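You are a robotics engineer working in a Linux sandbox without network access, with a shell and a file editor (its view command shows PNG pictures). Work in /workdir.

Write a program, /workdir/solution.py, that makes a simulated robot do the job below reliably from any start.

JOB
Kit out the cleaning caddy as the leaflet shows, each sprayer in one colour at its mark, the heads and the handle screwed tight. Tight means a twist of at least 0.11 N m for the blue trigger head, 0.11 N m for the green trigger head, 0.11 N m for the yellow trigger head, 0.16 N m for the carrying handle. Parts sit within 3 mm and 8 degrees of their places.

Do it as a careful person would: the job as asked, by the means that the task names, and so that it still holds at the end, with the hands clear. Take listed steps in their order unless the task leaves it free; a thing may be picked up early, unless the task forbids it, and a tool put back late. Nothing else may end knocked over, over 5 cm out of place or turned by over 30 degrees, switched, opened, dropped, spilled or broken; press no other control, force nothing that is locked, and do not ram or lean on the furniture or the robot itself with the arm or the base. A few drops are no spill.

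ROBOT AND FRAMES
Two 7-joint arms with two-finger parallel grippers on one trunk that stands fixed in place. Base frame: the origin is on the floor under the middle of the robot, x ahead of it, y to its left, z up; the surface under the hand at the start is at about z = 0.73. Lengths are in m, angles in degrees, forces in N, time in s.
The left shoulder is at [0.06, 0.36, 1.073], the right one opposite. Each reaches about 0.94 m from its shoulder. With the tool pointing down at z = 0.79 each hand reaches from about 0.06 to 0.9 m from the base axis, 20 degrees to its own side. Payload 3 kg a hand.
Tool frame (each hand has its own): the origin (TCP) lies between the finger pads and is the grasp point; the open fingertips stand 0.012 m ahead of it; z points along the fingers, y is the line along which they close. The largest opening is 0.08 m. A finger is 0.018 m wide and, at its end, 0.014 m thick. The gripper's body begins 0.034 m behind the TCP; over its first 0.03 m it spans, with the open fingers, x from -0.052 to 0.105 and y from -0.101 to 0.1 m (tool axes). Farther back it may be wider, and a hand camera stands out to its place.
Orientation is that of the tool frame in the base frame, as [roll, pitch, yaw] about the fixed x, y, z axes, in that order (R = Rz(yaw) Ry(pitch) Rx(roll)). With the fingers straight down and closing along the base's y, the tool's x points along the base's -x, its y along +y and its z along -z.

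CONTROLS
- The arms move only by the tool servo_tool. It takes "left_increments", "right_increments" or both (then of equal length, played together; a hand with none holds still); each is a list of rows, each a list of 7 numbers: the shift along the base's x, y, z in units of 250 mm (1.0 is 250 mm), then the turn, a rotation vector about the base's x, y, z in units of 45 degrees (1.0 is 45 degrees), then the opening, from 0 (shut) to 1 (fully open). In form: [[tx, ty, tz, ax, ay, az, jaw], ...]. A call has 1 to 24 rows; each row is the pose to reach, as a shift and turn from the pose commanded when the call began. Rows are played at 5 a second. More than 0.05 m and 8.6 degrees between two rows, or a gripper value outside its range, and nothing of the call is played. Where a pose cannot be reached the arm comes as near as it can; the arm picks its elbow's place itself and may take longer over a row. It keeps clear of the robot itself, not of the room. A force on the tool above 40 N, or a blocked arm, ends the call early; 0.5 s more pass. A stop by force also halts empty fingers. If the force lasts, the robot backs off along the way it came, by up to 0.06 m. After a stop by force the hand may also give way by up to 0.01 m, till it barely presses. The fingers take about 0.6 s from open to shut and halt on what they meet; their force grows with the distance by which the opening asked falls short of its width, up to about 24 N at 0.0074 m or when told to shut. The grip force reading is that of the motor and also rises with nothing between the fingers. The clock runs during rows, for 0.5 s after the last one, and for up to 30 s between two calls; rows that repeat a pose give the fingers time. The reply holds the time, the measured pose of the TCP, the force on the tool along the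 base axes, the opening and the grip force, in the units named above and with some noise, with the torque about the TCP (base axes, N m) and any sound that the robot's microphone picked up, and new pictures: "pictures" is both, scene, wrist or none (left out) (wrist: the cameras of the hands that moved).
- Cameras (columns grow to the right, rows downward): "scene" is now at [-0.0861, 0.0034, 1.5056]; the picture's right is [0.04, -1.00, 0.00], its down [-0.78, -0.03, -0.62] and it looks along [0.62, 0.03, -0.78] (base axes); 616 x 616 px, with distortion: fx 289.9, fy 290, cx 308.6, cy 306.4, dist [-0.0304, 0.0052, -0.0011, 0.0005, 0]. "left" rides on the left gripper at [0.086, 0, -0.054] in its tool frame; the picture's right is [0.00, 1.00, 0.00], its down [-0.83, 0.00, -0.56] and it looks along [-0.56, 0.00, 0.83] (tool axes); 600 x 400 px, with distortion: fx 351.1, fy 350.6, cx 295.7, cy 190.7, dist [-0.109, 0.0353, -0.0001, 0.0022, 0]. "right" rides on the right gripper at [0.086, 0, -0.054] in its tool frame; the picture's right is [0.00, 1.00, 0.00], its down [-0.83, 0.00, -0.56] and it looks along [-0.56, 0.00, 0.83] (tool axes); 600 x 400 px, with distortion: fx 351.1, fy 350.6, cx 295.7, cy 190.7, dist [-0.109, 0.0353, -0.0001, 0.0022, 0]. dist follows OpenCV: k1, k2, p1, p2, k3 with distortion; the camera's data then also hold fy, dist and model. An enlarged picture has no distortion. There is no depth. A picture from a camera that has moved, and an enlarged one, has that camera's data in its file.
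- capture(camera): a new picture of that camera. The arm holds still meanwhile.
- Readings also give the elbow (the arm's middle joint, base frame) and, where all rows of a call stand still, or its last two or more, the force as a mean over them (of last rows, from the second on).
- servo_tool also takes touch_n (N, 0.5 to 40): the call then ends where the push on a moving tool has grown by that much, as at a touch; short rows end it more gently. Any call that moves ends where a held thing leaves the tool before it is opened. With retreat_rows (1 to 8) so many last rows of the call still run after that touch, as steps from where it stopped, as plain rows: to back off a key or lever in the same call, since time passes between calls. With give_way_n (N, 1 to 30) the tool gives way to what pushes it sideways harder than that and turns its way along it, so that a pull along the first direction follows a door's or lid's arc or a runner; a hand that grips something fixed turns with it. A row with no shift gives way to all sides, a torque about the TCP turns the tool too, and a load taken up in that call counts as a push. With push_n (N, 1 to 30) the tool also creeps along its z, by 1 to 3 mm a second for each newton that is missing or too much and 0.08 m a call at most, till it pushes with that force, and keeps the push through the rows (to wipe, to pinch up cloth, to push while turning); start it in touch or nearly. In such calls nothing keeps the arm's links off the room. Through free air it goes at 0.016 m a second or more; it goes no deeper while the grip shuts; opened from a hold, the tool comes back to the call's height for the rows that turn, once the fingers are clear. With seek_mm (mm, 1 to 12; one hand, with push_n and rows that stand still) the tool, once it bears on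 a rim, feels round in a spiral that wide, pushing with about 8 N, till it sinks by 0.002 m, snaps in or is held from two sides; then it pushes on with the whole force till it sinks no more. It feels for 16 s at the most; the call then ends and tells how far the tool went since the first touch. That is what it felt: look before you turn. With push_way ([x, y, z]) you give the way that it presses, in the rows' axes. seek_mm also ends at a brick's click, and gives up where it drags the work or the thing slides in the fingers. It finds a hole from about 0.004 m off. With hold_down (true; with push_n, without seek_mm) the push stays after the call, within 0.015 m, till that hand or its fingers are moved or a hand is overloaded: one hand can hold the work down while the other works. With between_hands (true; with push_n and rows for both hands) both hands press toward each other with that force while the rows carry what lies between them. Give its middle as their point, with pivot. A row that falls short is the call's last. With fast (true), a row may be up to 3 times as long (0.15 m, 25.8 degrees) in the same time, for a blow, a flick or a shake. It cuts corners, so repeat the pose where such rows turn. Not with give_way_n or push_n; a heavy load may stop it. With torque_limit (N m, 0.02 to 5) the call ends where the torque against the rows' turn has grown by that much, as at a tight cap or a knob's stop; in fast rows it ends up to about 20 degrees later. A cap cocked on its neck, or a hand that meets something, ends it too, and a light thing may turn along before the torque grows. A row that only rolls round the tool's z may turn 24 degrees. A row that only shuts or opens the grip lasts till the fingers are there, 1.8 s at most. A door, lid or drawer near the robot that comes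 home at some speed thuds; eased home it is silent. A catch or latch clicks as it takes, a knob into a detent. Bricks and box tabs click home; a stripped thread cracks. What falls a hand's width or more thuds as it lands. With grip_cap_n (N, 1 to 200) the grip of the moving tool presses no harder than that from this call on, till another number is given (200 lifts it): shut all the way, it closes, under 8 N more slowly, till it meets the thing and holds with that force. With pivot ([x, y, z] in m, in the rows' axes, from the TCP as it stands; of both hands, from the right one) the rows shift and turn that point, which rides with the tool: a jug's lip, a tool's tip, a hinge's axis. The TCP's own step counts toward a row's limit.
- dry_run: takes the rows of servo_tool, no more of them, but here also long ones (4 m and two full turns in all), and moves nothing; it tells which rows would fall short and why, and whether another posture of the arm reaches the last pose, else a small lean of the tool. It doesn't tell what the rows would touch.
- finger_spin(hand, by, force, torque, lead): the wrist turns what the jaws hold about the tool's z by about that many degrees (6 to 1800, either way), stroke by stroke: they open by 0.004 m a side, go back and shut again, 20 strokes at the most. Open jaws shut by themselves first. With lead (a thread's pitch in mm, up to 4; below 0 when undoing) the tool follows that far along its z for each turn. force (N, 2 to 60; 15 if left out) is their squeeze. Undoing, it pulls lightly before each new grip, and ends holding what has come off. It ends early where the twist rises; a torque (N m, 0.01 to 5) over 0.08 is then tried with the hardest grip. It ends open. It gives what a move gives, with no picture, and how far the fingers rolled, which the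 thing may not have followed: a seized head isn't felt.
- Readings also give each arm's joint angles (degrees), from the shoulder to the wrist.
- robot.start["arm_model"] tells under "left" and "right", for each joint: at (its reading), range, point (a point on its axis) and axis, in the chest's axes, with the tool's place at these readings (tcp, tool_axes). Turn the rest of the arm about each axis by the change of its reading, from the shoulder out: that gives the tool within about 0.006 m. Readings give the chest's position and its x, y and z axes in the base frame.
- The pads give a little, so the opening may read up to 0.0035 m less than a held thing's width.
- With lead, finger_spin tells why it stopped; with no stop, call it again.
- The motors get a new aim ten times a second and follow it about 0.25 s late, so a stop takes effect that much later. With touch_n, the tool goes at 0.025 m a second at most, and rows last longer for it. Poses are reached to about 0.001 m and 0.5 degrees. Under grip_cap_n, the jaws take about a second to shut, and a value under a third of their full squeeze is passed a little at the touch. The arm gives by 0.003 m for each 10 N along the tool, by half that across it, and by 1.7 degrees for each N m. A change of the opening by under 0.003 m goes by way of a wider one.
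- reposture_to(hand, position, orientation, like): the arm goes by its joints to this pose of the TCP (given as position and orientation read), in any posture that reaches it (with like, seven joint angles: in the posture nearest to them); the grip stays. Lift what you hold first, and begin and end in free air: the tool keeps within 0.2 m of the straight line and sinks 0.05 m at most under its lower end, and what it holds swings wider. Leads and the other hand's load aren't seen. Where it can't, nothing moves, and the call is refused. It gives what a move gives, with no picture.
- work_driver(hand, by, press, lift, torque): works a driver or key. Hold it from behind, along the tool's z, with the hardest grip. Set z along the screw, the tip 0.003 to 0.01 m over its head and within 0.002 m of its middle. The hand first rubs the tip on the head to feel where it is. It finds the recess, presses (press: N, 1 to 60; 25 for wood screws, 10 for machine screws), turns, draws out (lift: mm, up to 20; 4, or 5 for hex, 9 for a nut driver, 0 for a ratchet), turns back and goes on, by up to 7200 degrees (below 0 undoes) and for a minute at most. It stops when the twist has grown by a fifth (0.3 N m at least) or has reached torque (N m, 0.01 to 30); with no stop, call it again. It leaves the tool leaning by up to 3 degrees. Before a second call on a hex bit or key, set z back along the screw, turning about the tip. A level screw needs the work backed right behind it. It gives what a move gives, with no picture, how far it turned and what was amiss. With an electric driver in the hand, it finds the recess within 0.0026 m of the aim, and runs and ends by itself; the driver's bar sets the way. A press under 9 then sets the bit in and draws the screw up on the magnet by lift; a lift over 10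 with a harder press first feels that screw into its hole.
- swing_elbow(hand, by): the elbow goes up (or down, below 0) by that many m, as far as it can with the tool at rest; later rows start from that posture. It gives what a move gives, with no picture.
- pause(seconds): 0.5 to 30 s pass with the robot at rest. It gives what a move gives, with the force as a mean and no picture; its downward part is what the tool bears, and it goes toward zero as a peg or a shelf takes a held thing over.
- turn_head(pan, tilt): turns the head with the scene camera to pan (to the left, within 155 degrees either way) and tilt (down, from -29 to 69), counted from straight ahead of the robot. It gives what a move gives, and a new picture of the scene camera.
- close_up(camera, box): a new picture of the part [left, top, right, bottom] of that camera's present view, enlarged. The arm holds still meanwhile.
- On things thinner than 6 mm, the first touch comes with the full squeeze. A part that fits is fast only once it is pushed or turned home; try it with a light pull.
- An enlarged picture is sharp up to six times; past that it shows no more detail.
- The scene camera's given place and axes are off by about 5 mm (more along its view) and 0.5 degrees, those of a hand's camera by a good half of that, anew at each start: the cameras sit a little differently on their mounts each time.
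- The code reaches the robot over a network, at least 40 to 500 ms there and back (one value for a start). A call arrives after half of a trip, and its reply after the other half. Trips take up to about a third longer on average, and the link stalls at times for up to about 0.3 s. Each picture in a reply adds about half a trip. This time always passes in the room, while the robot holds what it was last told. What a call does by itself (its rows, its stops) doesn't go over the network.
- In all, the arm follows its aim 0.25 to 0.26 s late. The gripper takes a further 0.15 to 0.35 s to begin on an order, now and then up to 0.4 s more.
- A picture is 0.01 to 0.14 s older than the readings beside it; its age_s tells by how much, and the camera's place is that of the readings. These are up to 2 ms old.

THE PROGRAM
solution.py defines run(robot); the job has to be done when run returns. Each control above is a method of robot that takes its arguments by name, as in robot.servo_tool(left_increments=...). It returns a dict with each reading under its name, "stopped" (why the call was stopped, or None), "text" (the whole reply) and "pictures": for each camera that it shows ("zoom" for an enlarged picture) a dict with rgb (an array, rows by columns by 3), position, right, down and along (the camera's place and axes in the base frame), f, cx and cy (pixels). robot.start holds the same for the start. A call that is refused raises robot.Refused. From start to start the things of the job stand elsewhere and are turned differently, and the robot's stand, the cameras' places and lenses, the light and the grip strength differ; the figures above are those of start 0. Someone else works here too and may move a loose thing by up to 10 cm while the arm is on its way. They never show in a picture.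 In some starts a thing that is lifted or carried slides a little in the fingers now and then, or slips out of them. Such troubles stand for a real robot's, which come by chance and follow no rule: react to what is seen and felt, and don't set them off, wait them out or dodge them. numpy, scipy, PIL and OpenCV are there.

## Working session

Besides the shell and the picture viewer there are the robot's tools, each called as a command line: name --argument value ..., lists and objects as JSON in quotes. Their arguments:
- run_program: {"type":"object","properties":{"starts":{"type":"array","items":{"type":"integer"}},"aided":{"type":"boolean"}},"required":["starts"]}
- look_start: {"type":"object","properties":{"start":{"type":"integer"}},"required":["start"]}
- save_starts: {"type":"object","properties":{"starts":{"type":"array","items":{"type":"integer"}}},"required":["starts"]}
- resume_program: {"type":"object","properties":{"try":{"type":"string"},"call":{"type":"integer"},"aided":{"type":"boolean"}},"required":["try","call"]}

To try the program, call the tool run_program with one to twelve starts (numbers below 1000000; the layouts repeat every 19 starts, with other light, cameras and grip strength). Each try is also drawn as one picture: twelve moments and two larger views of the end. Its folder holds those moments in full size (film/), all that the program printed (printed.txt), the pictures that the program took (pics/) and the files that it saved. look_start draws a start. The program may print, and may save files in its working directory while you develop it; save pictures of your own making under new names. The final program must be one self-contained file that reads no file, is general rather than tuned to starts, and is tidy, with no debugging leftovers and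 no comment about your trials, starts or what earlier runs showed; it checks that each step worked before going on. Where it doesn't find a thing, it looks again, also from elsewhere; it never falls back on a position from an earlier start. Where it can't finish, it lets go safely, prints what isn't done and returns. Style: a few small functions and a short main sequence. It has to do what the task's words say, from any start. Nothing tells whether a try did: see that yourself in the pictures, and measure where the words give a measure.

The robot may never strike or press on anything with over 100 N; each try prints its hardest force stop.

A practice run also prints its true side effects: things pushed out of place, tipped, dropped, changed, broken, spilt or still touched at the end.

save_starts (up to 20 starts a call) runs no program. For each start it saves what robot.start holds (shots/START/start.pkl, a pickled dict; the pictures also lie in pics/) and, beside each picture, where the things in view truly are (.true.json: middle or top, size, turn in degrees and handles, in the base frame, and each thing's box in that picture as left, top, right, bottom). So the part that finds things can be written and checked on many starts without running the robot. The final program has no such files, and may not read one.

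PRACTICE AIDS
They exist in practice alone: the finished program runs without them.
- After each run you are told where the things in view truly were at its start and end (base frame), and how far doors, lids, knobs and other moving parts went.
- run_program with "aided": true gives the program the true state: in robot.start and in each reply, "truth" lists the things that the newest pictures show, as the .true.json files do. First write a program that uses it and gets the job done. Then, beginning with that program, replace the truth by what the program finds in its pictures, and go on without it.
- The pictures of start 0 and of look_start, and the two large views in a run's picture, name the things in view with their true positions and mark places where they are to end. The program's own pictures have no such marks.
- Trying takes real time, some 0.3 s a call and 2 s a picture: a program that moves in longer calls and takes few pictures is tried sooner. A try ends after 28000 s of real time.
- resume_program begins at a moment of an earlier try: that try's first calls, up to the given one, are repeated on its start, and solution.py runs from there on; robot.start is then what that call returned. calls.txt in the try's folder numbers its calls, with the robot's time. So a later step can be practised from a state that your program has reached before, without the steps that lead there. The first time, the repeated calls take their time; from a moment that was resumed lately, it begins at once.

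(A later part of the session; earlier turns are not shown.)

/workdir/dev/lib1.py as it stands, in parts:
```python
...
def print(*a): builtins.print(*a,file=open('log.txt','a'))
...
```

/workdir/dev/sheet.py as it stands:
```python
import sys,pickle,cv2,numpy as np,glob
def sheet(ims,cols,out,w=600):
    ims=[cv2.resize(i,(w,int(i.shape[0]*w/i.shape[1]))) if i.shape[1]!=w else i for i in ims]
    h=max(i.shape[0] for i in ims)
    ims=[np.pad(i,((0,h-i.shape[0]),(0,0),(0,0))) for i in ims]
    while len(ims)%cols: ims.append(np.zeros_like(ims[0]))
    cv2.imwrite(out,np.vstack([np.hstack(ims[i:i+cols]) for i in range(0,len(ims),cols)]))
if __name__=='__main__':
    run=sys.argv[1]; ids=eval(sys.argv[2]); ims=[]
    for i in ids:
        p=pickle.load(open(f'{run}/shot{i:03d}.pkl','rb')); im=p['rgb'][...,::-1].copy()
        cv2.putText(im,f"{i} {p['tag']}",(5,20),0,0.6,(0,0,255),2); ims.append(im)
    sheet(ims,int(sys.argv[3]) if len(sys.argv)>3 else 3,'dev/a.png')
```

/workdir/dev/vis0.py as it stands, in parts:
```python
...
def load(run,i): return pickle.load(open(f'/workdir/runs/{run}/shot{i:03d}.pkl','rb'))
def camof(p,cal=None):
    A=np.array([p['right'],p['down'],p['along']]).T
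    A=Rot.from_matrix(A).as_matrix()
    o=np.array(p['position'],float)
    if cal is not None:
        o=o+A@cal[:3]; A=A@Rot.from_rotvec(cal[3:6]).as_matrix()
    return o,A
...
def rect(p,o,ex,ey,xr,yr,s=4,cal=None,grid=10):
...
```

```bash
cd /workdir && cat runs/011_start0/log.txt | cut -c1-200 && ls runs/011_start0 | wc -l && python3 dev/sheet.py runs/011_start0 "[1,2,3,4,5,6,7,9,10,11,12]" 3
```

```text
A left 2.1 err [-0.1  0.6  0.2] [-0.2 -0.3 -0.1] [6.9, -24.9, 3.6, 134.5, 5.2, 91.8, 8.9]
A right 2.1 err [-1.7  1.3 -0.8] [ 0.1 -0.4 -0. ] [12.5, -25.1, -1.0, 135.0, 4.0, 91.3, 11.0]
B left 6.1 err [-0.8  2.2  0.8] [-0.1 -0.2 -0.2] [5.0, 26.6, 2.0, 74.9, 1.7, 100.2, 6.7]
B right 6.1 err [-0.4 -0.6 -0. ] [ 0.  -0.1 -0. ] [9.0, 26.9, -3.2, 74.5, 3.7, 100.4, 5.8]
hand0 left 9.5 err [-0.3  1.  -1.1] [ 0.  -0.1  0.1] [15.0, -5.1, 10.4, 135.9, 1.2, 49.1, 24.7]
hand0 right 9.5 err [ 0.3  0.5 -1.2] [-0.2  0.2 -0.2] [27.7, -18.1, -24.5, 138.5, 54.6, 66.2, -112.9]
hand-90 left 11.9 err [0.2 0.2 0. ] [ 0.   0.1 -0.3] [18.7, -4.9, 6.8, 135.6, 0.8, 49.4, -65.4]
hand-180 left 14.4 err [-0.3  0.1 -0.1] [ 0.1 -0.1 -0.4] [22.3, -5.0, 3.3, 135.8, 0.2, 49.2, -155.0]
handlean left 17.3 err [ 0.5 -0.5  0.3] [ 0.  -0.4  0.1] [25.6, 23.0, 14.6, 103.6, -44.6, 97.6, -36.3]
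back left 20.4 err [-0.2  0.8  0.5] [ 0.1 -0.2  0.2] [1.3, -20.1, -0.1, 135.6, -0.1, 64.3, 1.4]
back right 20.4 err [-0.1  1.1 -0.6] [-0.2 -0.2 -0.2] [-19.8, -26.9, 13.6, 148.5, 7.1, 57.7, -11.2]
headside right 23.1 err [-0.1  1.5 -0.3] [0.2 0.1 0. ] [21.2, 6.3, -28.6, 153.6, 113.0, 17.0, -135.6]
up right 26.3 err [-0.6 -3.   0.7] [ 0. -0. -0.] [-16.2, -26.5, 9.5, 148.4, 5.0, 57.9, -10.3]
headrear right 28.7 err [ 1.  -1.  -0.4] [ 0.1 -0.2  0.5] [-12.9, 18.9, -6.7, 125.5, 23.0, 51.0, -146.0]
handle right 30.9 err [0.1 2.3 0.7] [ 0.  -0.  -0.3] [-4.0, 1.3, -1.2, 136.5, 37.8, 41.9, -103.4]
handle2 right 33.4 err [-0.9 -0.6 -1.3] [-0.1 -0.1 -0.4] [-33.2, -27.3, 65.3, 151.2, 18.1, 29.3, 37.8]
brush right 35.4 err [ 0.4  0.3 -1. ] [ 0.1 -0.  -0.1] [-99.1, -28.0, 129.0, 121.5, 26.3, 29.9, 14.0]
up right 38.9 err [ 0.4 -0.5 -1.5] [ 0.1 -0.3  0. ] [-123.5, 49.5, 128.9, 140.7, -37.2, 78.1, 26.4]
rack left 41.3 err [ 1.8  1.2 -0.2] [ 0.2 -0.  -0. ] [1.4, -16.9, -16.0, 173.2, -49.8, -1.9, 35.2]
leaf left 45.3 err [1.7 0.  0.4] [-0.1  0.2  0. ] [26.2, 47.6, -43.8, 44.4, 46.0, 94.4, -81.5]
29
```

View /workdir/dev/a.png

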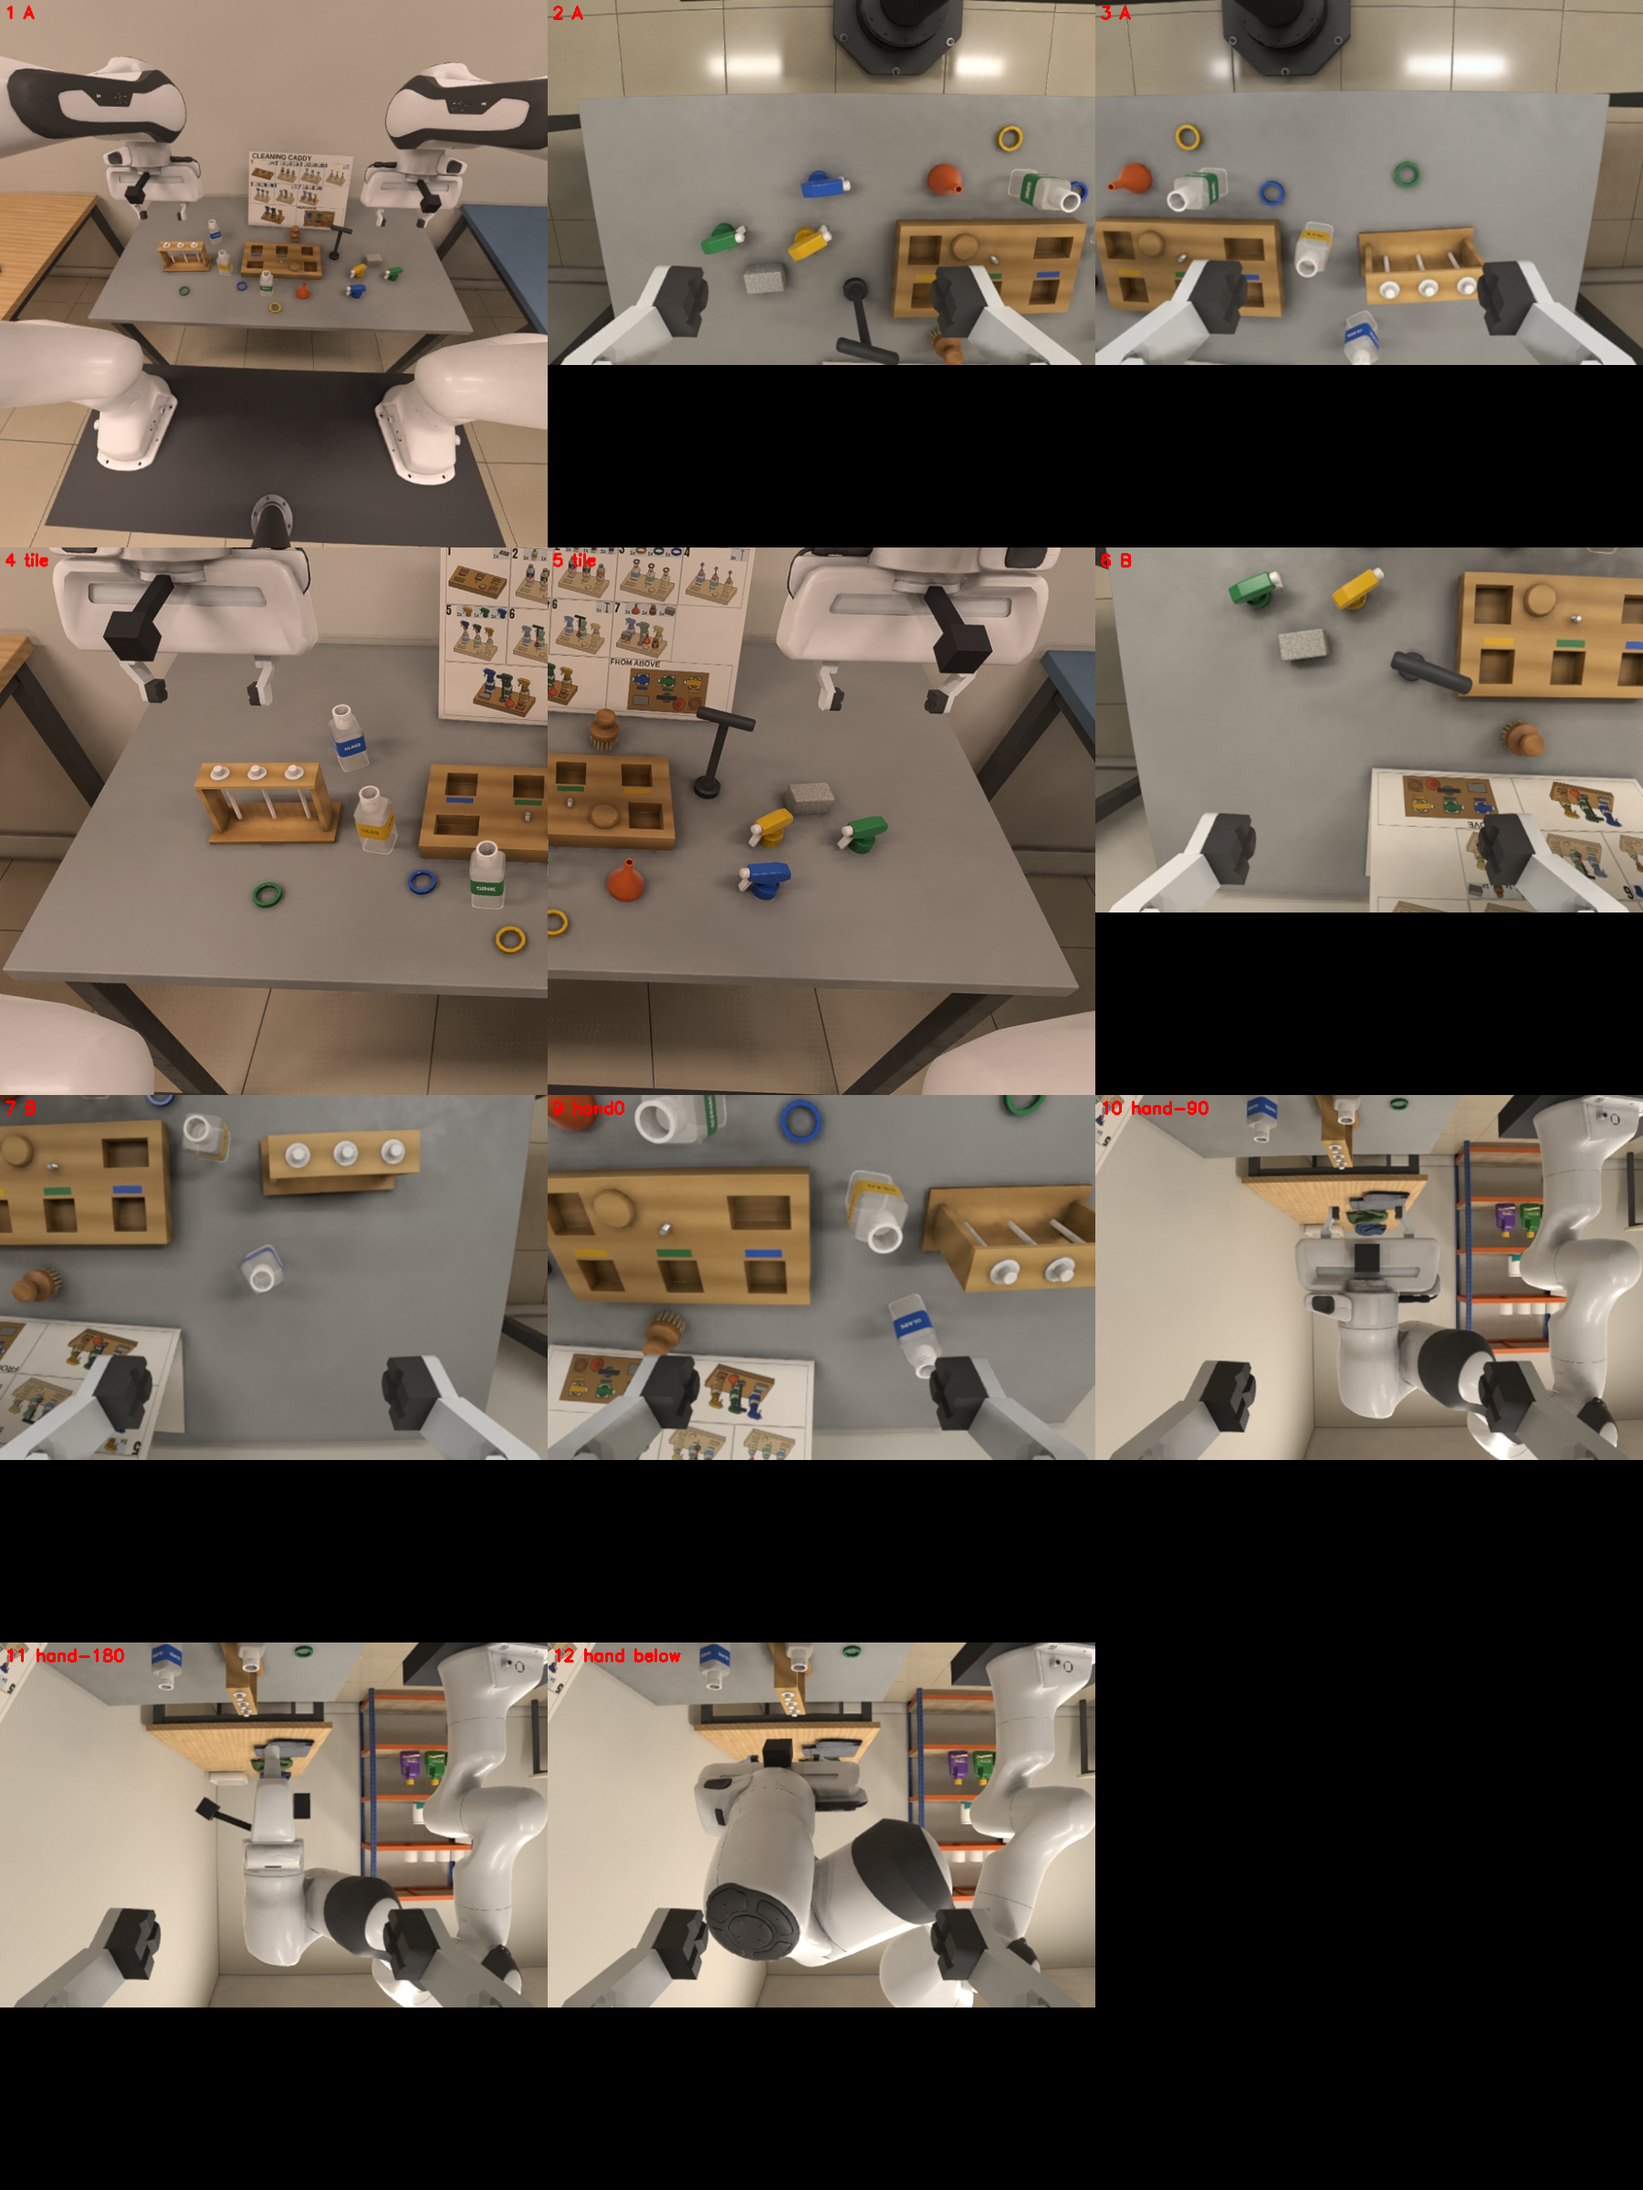

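```bash
cd /workdir && python3 - <<'E'
import sys; sys.path.insert(0,'dev')
from vis0 import *
for i in range(8,25):
    try: p=load('011_start0',i); print(i,p['tag'],p['cam'],p['age_s'],[ (t['name'],t['centre'],t['size'],t['yaw'],t['tilt'],t['foot_top_z']) for t in p['truth'] if any(k in t['name'] for k in('handle','rack','leaf'))])
    except Exception as e: pass
a=rect(load('011_start0',10),[0.5,0.15,1.0],[1,0,0],[0,0,1],(-160,130),(-30,320),s=2.6,grid=20)
b=rect(load('011_start0',11),[0.5,0.15,1.0],[1,0,0],[0,0,1],(-160,130),(-30,320),s=2.6,grid=20)
cv2.imwrite('dev/a.png',np.hstack([a,b]))
E
```

```text
8 hand0 right 0.021 []
9 hand0 left 0.018 []
10 hand-90 right 0.033 []
11 hand-180 right 0.021 []
12 hand below right 0.028 []
13 headside right 0.034 []
14 headside right 0.046 []
15 headrear right 0.029 []
16 headrear right 0.015 []
17 handle right 0.028 []
18 handle2 right 0.017 []
19 brush right 0.046 []
20 brush right 0.042 []
21 rack left 0.024 []
22 leaf left 0.029 []
```

View /workdir/dev/a.png

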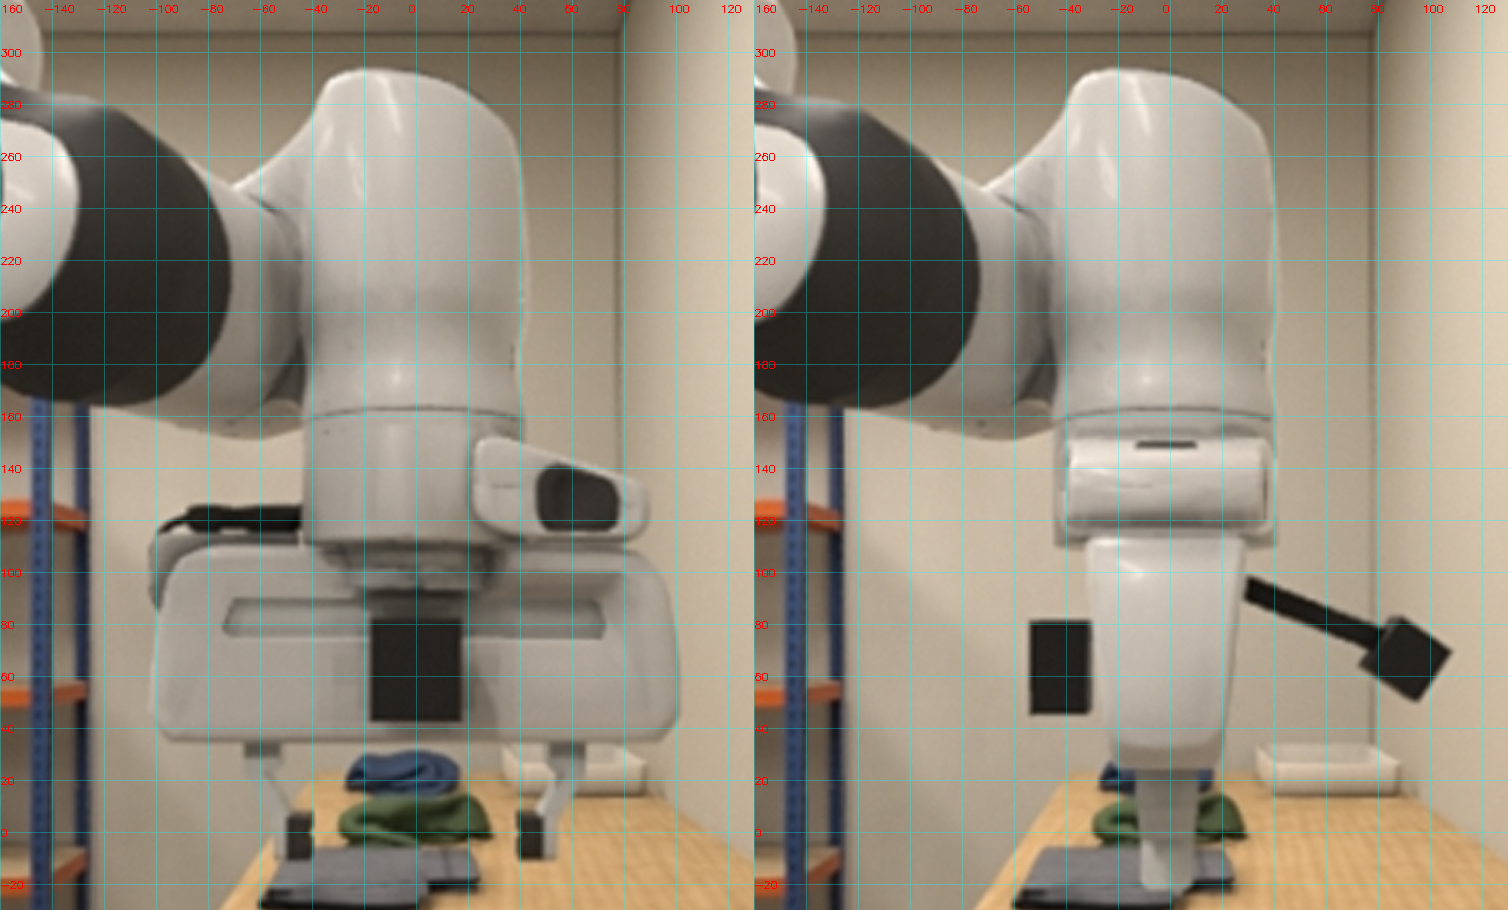

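```bash
cd /workdir && python3 - <<'E'
import sys; sys.path.insert(0,'dev')
from vis0 import *
def d(a): return [np.cos(np.radians(a)),np.sin(np.radians(a)),0]
ax=np.array([0.524,-0.42,0.73])+0.0085*np.array(d(-71))
a=rect(load('011_start0',14),ax,d(-71),[0,0,1],(-55,45),(-15,70),s=7,grid=10)
b=rect(load('011_start0',16),ax,d(19),[0,0,1],(-50,50),(-15,70),s=7,grid=10)
c=rect(load('004_start0',24),np.array([0.441,-0.269,0.783])+0.0085*np.array(d(-82)),d(-82),d(8),(-55,45),(-40,45),s=7,grid=10)
e=rect(load('011_start0',20),[0.727,-0.06,0.73],d(-90),[0,0,1],(-50,50),(-15,70),s=7,grid=10)
cv2.imwrite('dev/a.png',np.vstack([np.hstack([a,b]),np.hstack([c,e])]))
import sheet
ims=[load('011_start0',i)['rgb'][::-1,::-1,::-1].copy() for i in (17,18,21,22)]
sheet.sheet(ims,2,'dev/b.png')
E
```

```text
(no output)
```

View /workdir/dev/a.png

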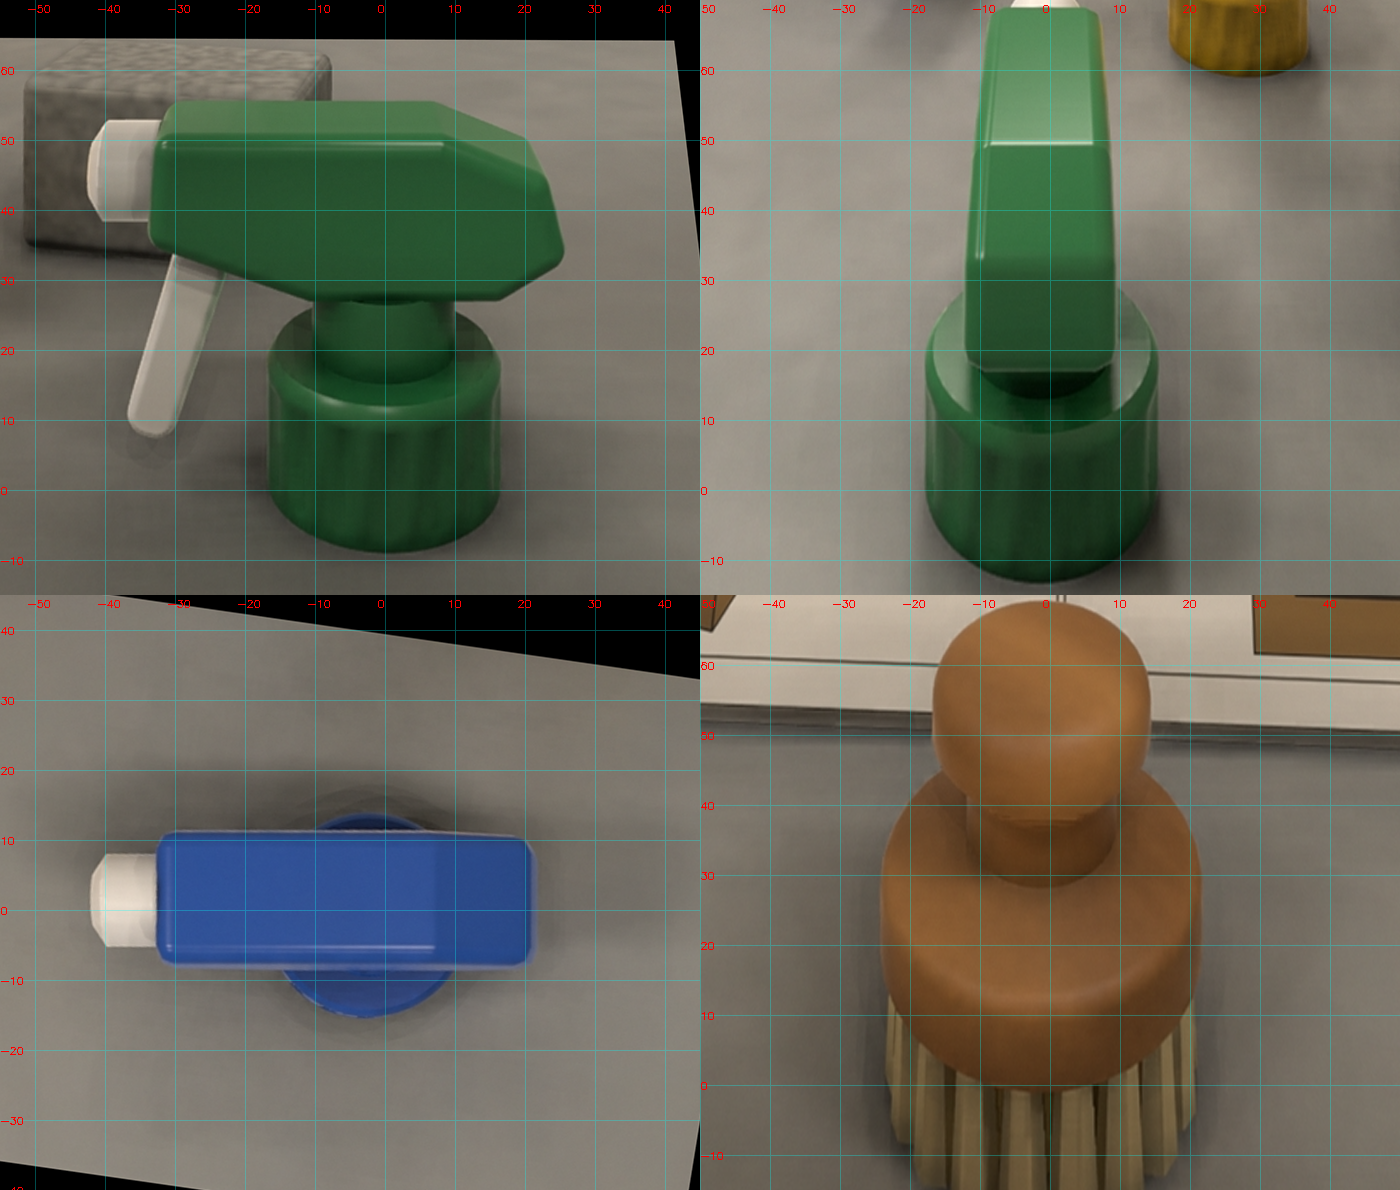

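View /workdir/dev/b.png

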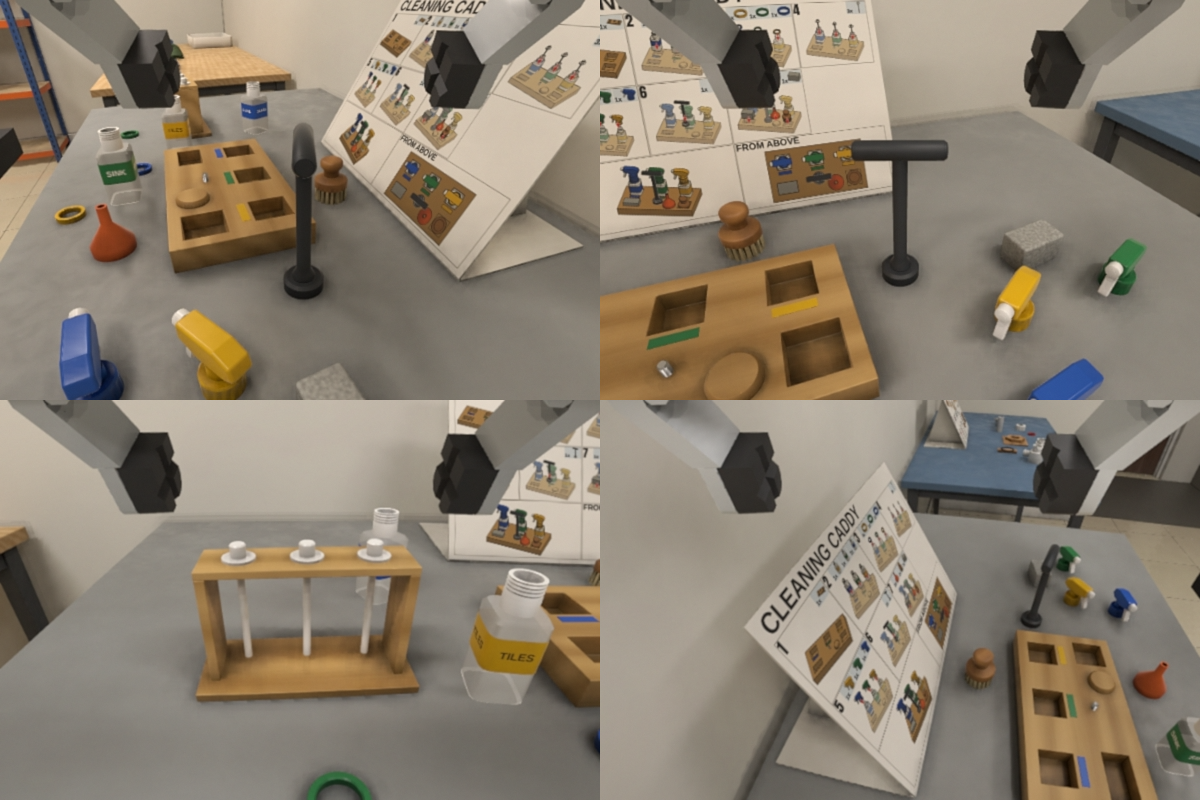

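```bash
cd /workdir && mkdir -p src && cat > src/a_shapes.py <<'E'
"""Kit out the cleaning caddy: bottles, neck rings, dip tubes, trigger heads, handle, accessories.

Every thing is modelled as a few convex solids. The same models serve to find it in the
pictures (by colour, then by its edges) and to keep the hands clear of it. Models are written
in mm about the middle of the thing's foot; all else is in m, degrees and the base frame.
"""
import itertools

import cv2
import numpy as np
from scipy.spatial import ConvexHull
from scipy.spatial.transform import Rotation

TABLE = 0.73
UP = np.array([0.0, 0.0, 1.0])
COLOURS = ("blue", "green", "yellow")


class Trouble(Exception):
    """A step did not work out."""


# ---------------------------------------------------------------- geometry

def frame(position=(0, 0, 0), yaw=0.0, axes=None):
    pose = np.eye(4)
    cos, sin = np.cos(np.radians(yaw)), np.sin(np.radians(yaw))
    pose[:3, :3] = [[cos, -sin, 0], [sin, cos, 0], [0, 0, 1]] if axes is None else axes
    pose[:3, 3] = position
    return pose


def nudge(change):
    """The frame of a small shift (mm) and turn (degrees)."""
    return frame(change[:3] / 1000, axes=cv2.Rodrigues(np.radians(change[3:6]))[0])


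def carry(pose, points):
    return points @ pose[:3, :3].T + pose[:3, 3]


def unit(v):
    return v / (np.linalg.norm(v, axis=-1, keepdims=True) + 1e-12)


def wrap(angle, period=360):
    return (angle + period / 2) % period - period / 2


def yaw_of(pose):
    return np.degrees(np.arctan2(pose[1, 0], pose[0, 0]))


def tilt_of(pose):
    return np.degrees(np.arccos(np.clip(pose[2, 2], -1, 1)))


class Solid:
    """A convex piece of one colour. A flat one is a mark or an opening in a surface."""

    def __init__(self, colour, corners):
        self.colour = colour
        self.corners = np.array(corners, float) / 1000
        self.flat = np.ptp(self.corners, axis=0).min() < 3e-4
        self.hull = ConvexHull(self.corners)
        self.planes = np.unique(self.hull.equations.round(6), axis=0)

    def distance(self, points):
        return (points @ self.planes[:, :3].T + self.planes[:, 3]).max(-1)

    def hides(self, eye, points):
        """Which points lie behind this piece, seen from the eye."""
        start = self.planes[:, :3] @ eye + self.planes[:, 3] + 2e-4
        rate = (points - eye) @ self.planes[:, :3].T + 1e-12
        reach = -start / rate
        enter = np.where(rate < 0, reach, 0).max(1)
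        return enter < np.where(rate > 0, reach, 1).min(1).clip(max=1)

    def edges(self, spacing):
        """Rows of: a point on an edge, the edge's direction, the normals of its two faces."""
        normals, rows = self.hull.equations[:, :3], []
        for face, (corners, beside) in enumerate(zip(self.hull.simplices, self.hull.neighbors)):
            for k, other in enumerate(beside):
                a, b = self.corners[np.delete(corners, k)]
                length = np.linalg.norm(b - a)
                if other > face and normals[face] @ normals[other] < 0.9999 and length > 5e-4:
                    count = int(length / spacing) + 1
                    rows += [[a + (b - a) * (i + 0.5) / count, (b - a) / length,
                              normals[face], normals[other]] for i in range(count)]
        return np.array(rows)

    def skin(self, spacing):
        """Points spread over the surface, and their normals."""
        faces = self.corners[self.hull.simplices]
        area = np.linalg.norm(np.cross(faces[:, 1] - faces[:, 0], faces[:, 2] - faces[:, 0]), axis=1)
        count = max(12, int(area.sum() / 2 / spacing ** 2))
        which = np.searchsorted(np.cumsum(area), (np.arange(count) + 0.5) / count * area.sum())
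        mix = np.random.default_rng(0).dirichlet([1, 1, 1], count)
        return np.einsum("nk,nkd->nd", mix, faces[which]), self.hull.equations[which, :3]


def lathe(*profile, at=(0, 0), sides=32):
    """Corners of a body of revolution, from (radius, height) pairs."""
    turn = np.arange(sides) * 2 * np.pi / sides
    return np.array([[at[0] + r * np.cos(a), at[1] + r * np.sin(a), z] for r, z in profile for a in turn])


def box(x, y, z):
    return np.array(list(itertools.product(x, y, z)), float)


def square(width, depth, z, at=(0, 0), radius=0):
    """Corners of an upright box with rounded upright edges."""
    corners = [(at[0] + i * (width / 2 - radius), at[1] + j * (depth / 2 - radius))
               for i in (-1, 1) for j in (-1, 1)]
    return np.vstack([lathe(*[(radius, h) for h in z], at=c, sides=16 if radius else 1) for c in corners])


def level(corners, height):
    """Lay an upright body down along x, at this height."""
    return corners[:, [2, 0, 1]] + [0, 0, height]


class Shape:
    """A thing's solids, with sample points on its edges and on its outer surface."""

    def __init__(self, *pieces, period=0):
        self.solids = [Solid(*piece) for piece in pieces]
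        self.period = period  # the turn after which it looks the same; 0 for a round thing
        self.corners = np.vstack([s.corners for s in self.solids])
        self.top = self.corners[:, 2].max()
        self.radius = np.linalg.norm(self.corners[:, :2], axis=1).max()
        size = np.linalg.norm(np.ptp(self.corners, axis=0))
        self.edges = np.vstack([s.edges(size / 40) for s in self.solids])
        self.skin = {}
        for solid in self.solids:
            points, normals = solid.skin(np.clip(size / 25, 0.002, 0.009))
            bare = np.all([s.distance(points + 1e-4 * normals) > 0 for s in self.solids], axis=0)
            self.skin.setdefault(solid.colour, []).extend(zip(points[bare], normals[bare]))
        self.skin = {colour: np.array(rows) for colour, rows in self.skin.items()}
        self.cloud = np.vstack([self.edges[:, 0]] + [rows[:, 0] for rows in self.skin.values()])


# ---------------------------------------------------------------- the things

SOCKETS = {"blue": (-100, 40), "green": (0, 40), "yellow": (100, 40)}
STUD, BOSS, BRUSH_POCKET, PUMICE_POCKET = (0, -25), (50, -47), (110, -40), (-100, -40)


def caddy_shape():
    top = (30, 30.15)
    return Shape(
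        ("wood", square(300, 160, (0, 30))),
        *[(colour, square(40, 10, top, (x, 7.25))) for colour, (x, _) in SOCKETS.items()],
        *[(None, square(46.3, 46.3, top, at)) for at in SOCKETS.values()],
        (None, square(62.4, 37.5, top, PUMICE_POCKET)),
        (None, square(49.3, 49.3, top, BRUSH_POCKET)),
        (None, lathe((4, 30), (4, 41), at=STUD, sides=12)),
        period=360)


def rack_shape():
    return Shape(
        ("wood", square(160, 70, (0, 8))),
        ("wood", square(160, 44, (98, 106))),
        *[("wood", square(12, 44, (8, 98), (x, 0))) for x in (-74, 74)],
        period=180)


def leaflet_shape():
    return Shape(("white", [[x, y, z] for x, z in ((0, 0), (4, 0), (226, 263), (222, 265))
                            for y in (-195, 195)]), period=360)


def bottle_shape(colour):
    return Shape(
        (colour, square(44.4, 44.4, (31, 61), radius=6)),
        (None, np.vstack([square(44, 44, (0, 74), radius=6), square(38, 38, (78,), radius=5)])),
        ("white", lathe((13.3, 78), (13.3, 104))),
        (None, lathe((10.5, 104), (10.5, 104.15))),
        period=90)


def ring_shape(colour):
    return Shape((colour, lathe((18.7, 0), (18.7, 7.4), (18.1, 8))),
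                 (None, lathe((14.2, 8), (14.2, 8.15))))


def tube_shape():
    return Shape(("white", lathe((12.5, 90), (12.5, 92))),
                 ("white", lathe((6, 92), (6, 101), (5, 102))),
                 ("white", lathe((3, 0), (3, 90), sides=12)))


def head_shape(colour):
    side = np.array([(-32, 52.5), (8, 52.5), (21.5, 46.5), (24.7, 37), (16, 31), (-10, 31), (-32, 38)])
    middle = side.mean(0)
    body = [[x, y, z] for y, size in ((8, 1), (9.8, 0.93), (-8, 1), (-9.8, 0.93))
            for x, z in middle + (side - middle) * [0.5 + size / 2, size]]
    return Shape(
        (colour, body),
        (colour, lathe((16.5, 0), (16.5, 19), (15, 20.5))),
        (colour, lathe((10, 20.5), (10, 31))),
        ("white", level(lathe((6.5, -32), (6.5, -40), (4.5, -42), sides=16), 45.5)),
        (None, [[x, y, z] for x, z in ((-29, 37), (-22, 35), (-36, 12), (-30, 10)) for y in (-4.5, 4.5)]),
        period=360)


def handle_shape():
    return Shape(("black", level(lathe((8, -40), (9, -39), (9, 39), (8, 40), sides=24), 147)),
                 ("black", lathe((7, 12), (7, 140), sides=24)),
                 ("black", lathe((20, 0), (20, 11), (19, 12))),
                 period=180)


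def funnel_shape():
    return Shape(("orange", lathe((25, 0), (25, 8), (6.3, 38))),
                 ("orange", lathe((6.3, 38), (5.6, 58))))


def brush_shape():
    return Shape(("wood", lathe((23, 17), (23, 30), (20, 33))),
                 ("wood", lathe((10.5, 33), (10.5, 44))),
                 ("wood", lathe((11, 42), (14.5, 45), (15.5, 50), (15, 55), (12, 59), (8, 60))),
                 (None, lathe((22, 0), (21, 17))))


def pumice_shape():
    return Shape(("stone", square(60, 35, (0, 36), radius=1.5)), period=180)
E
cat > dev/tv.py <<'E'
import sys,pickle,glob,time
sys.path.insert(0,'/workdir/dev')
import numpy as np
np.set_printoptions(precision=2,suppress=True,linewidth=170)
def load(run,i): return pickle.load(open(f'/workdir/runs/{run}/shot{i:03d}.pkl','rb'))
def src(*names):
    return ''.join(open(f'/workdir/src/{n}.py').read() for n in names)
E
python3 - <<'E'
import sys; sys.path.insert(0,'dev')
from tv import *
exec(src('a_shapes'))
t=time.process_time()
for f in (caddy_shape,rack_shape,leaflet_shape,lambda:bottle_shape('blue'),lambda:ring_shape('blue'),tube_shape,lambda:head_shape('blue'),handle_shape,funnel_shape,brush_shape,pumice_shape):
    s=f(); print(len(s.edges),{k:len(v) for k,v in s.skin.items()},[len(x.planes) for x in s.solids])
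print(time.process_time()-t)
import vis0,cv2
def d(a): return [np.cos(np.radians(a)),np.sin(np.radians(a)),0]
# triangulate leaflet corners
P=[load('011_start0',i) for i in (22,17,18,1)]
def ray(p,uv):
    K=np.array([[p['f'],0,p['cx']],[0,p.get('fy',p['f']),p['cy']],[0,0,1]])
    q=cv2.undistortPoints(np.array([[uv]],float),K,np.array(p.get('dist',[0]*5),float))[0,0]
    o,A=vis0.camof(p); return o,A@np.r_[q,1]
def onz(p,uv,z):
    o,v=ray(p,uv); return o+v*(z-o[2])/v[2]
f=lambda u,v:(599-(u-600),399-(v-400))
print(onz(P[0],f(916,795),0.731),onz(P[0],f(957,596),0.731),onz(P[0],f(746,626),0.995),onz(P[0],f(885,463),0.995), onz(P[1],(599-461,399-279),0.731),onz(P[1],(599-583,399-245),0.731))
a=vis0.rect(load('004_start0',22),[0.561,0.361,0.836],d(-87),d(3),(-100,100),(-50,50),s=4)
b=vis0.rect(load('011_start0',21),np.array([0.561,0.361,0.73])-0.022*np.array(d(3)),d(-87),[0,0,1],(-100,100),(-30,125),s=4)
c=vis0.rect(load('011_start0',21),np.array([0.561,0.361,0.738]),d(-87),d(3),(-100,100),(-60,60),s=4)
e=vis0.rect(load('011_start0',18),np.array([0.625,-0.2175,0.73]),d(-110),[0,0,1],(-60,60),(-25,175),s=4)
e=np.pad(e,((0,700),(0,0),(0,0)))
cv2.imwrite('dev/a.png',cv2.resize(np.hstack([np.vstack([a,b,c]),e]),None,fx=0.8,fy=0.8,interpolation=cv2.INTER_AREA))
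E
```

```text
612 {'wood': 1357, 'blue': 6, 'green': 6, 'yellow': 6, None: 150} [6, 6, 6, 6, 6, 6, 6, 6, 6, 14]
604 {'wood': 926} [6, 6, 6, 6]
232 {'white': 3393} [6]
1452 {'blue': 213, None: 495, 'white': 103} [22, 42, 34, 34]
704 {'blue': 547, None: 140} [66, 34]
784 {'white': 166} [34, 66, 14]
1368 {'blue': 611, 'white': 36, None: 65} [31, 66, 34, 34, 6]
1544 {'black': 273} [74, 26, 66]
1216 {'orange': 561} [66, 34]
1888 {'wood': 522, None: 302} [66, 34, 162, 34]
600 {'stone': 1117} [22]
0.18220604
[0.8  0.14 0.73] [ 0.77 -0.27  0.73] [0.94 0.14 0.99] [ 0.92 -0.27  0.99] [ 0.78 -0.27  0.73] [ 0.97 -0.28  0.73]
```

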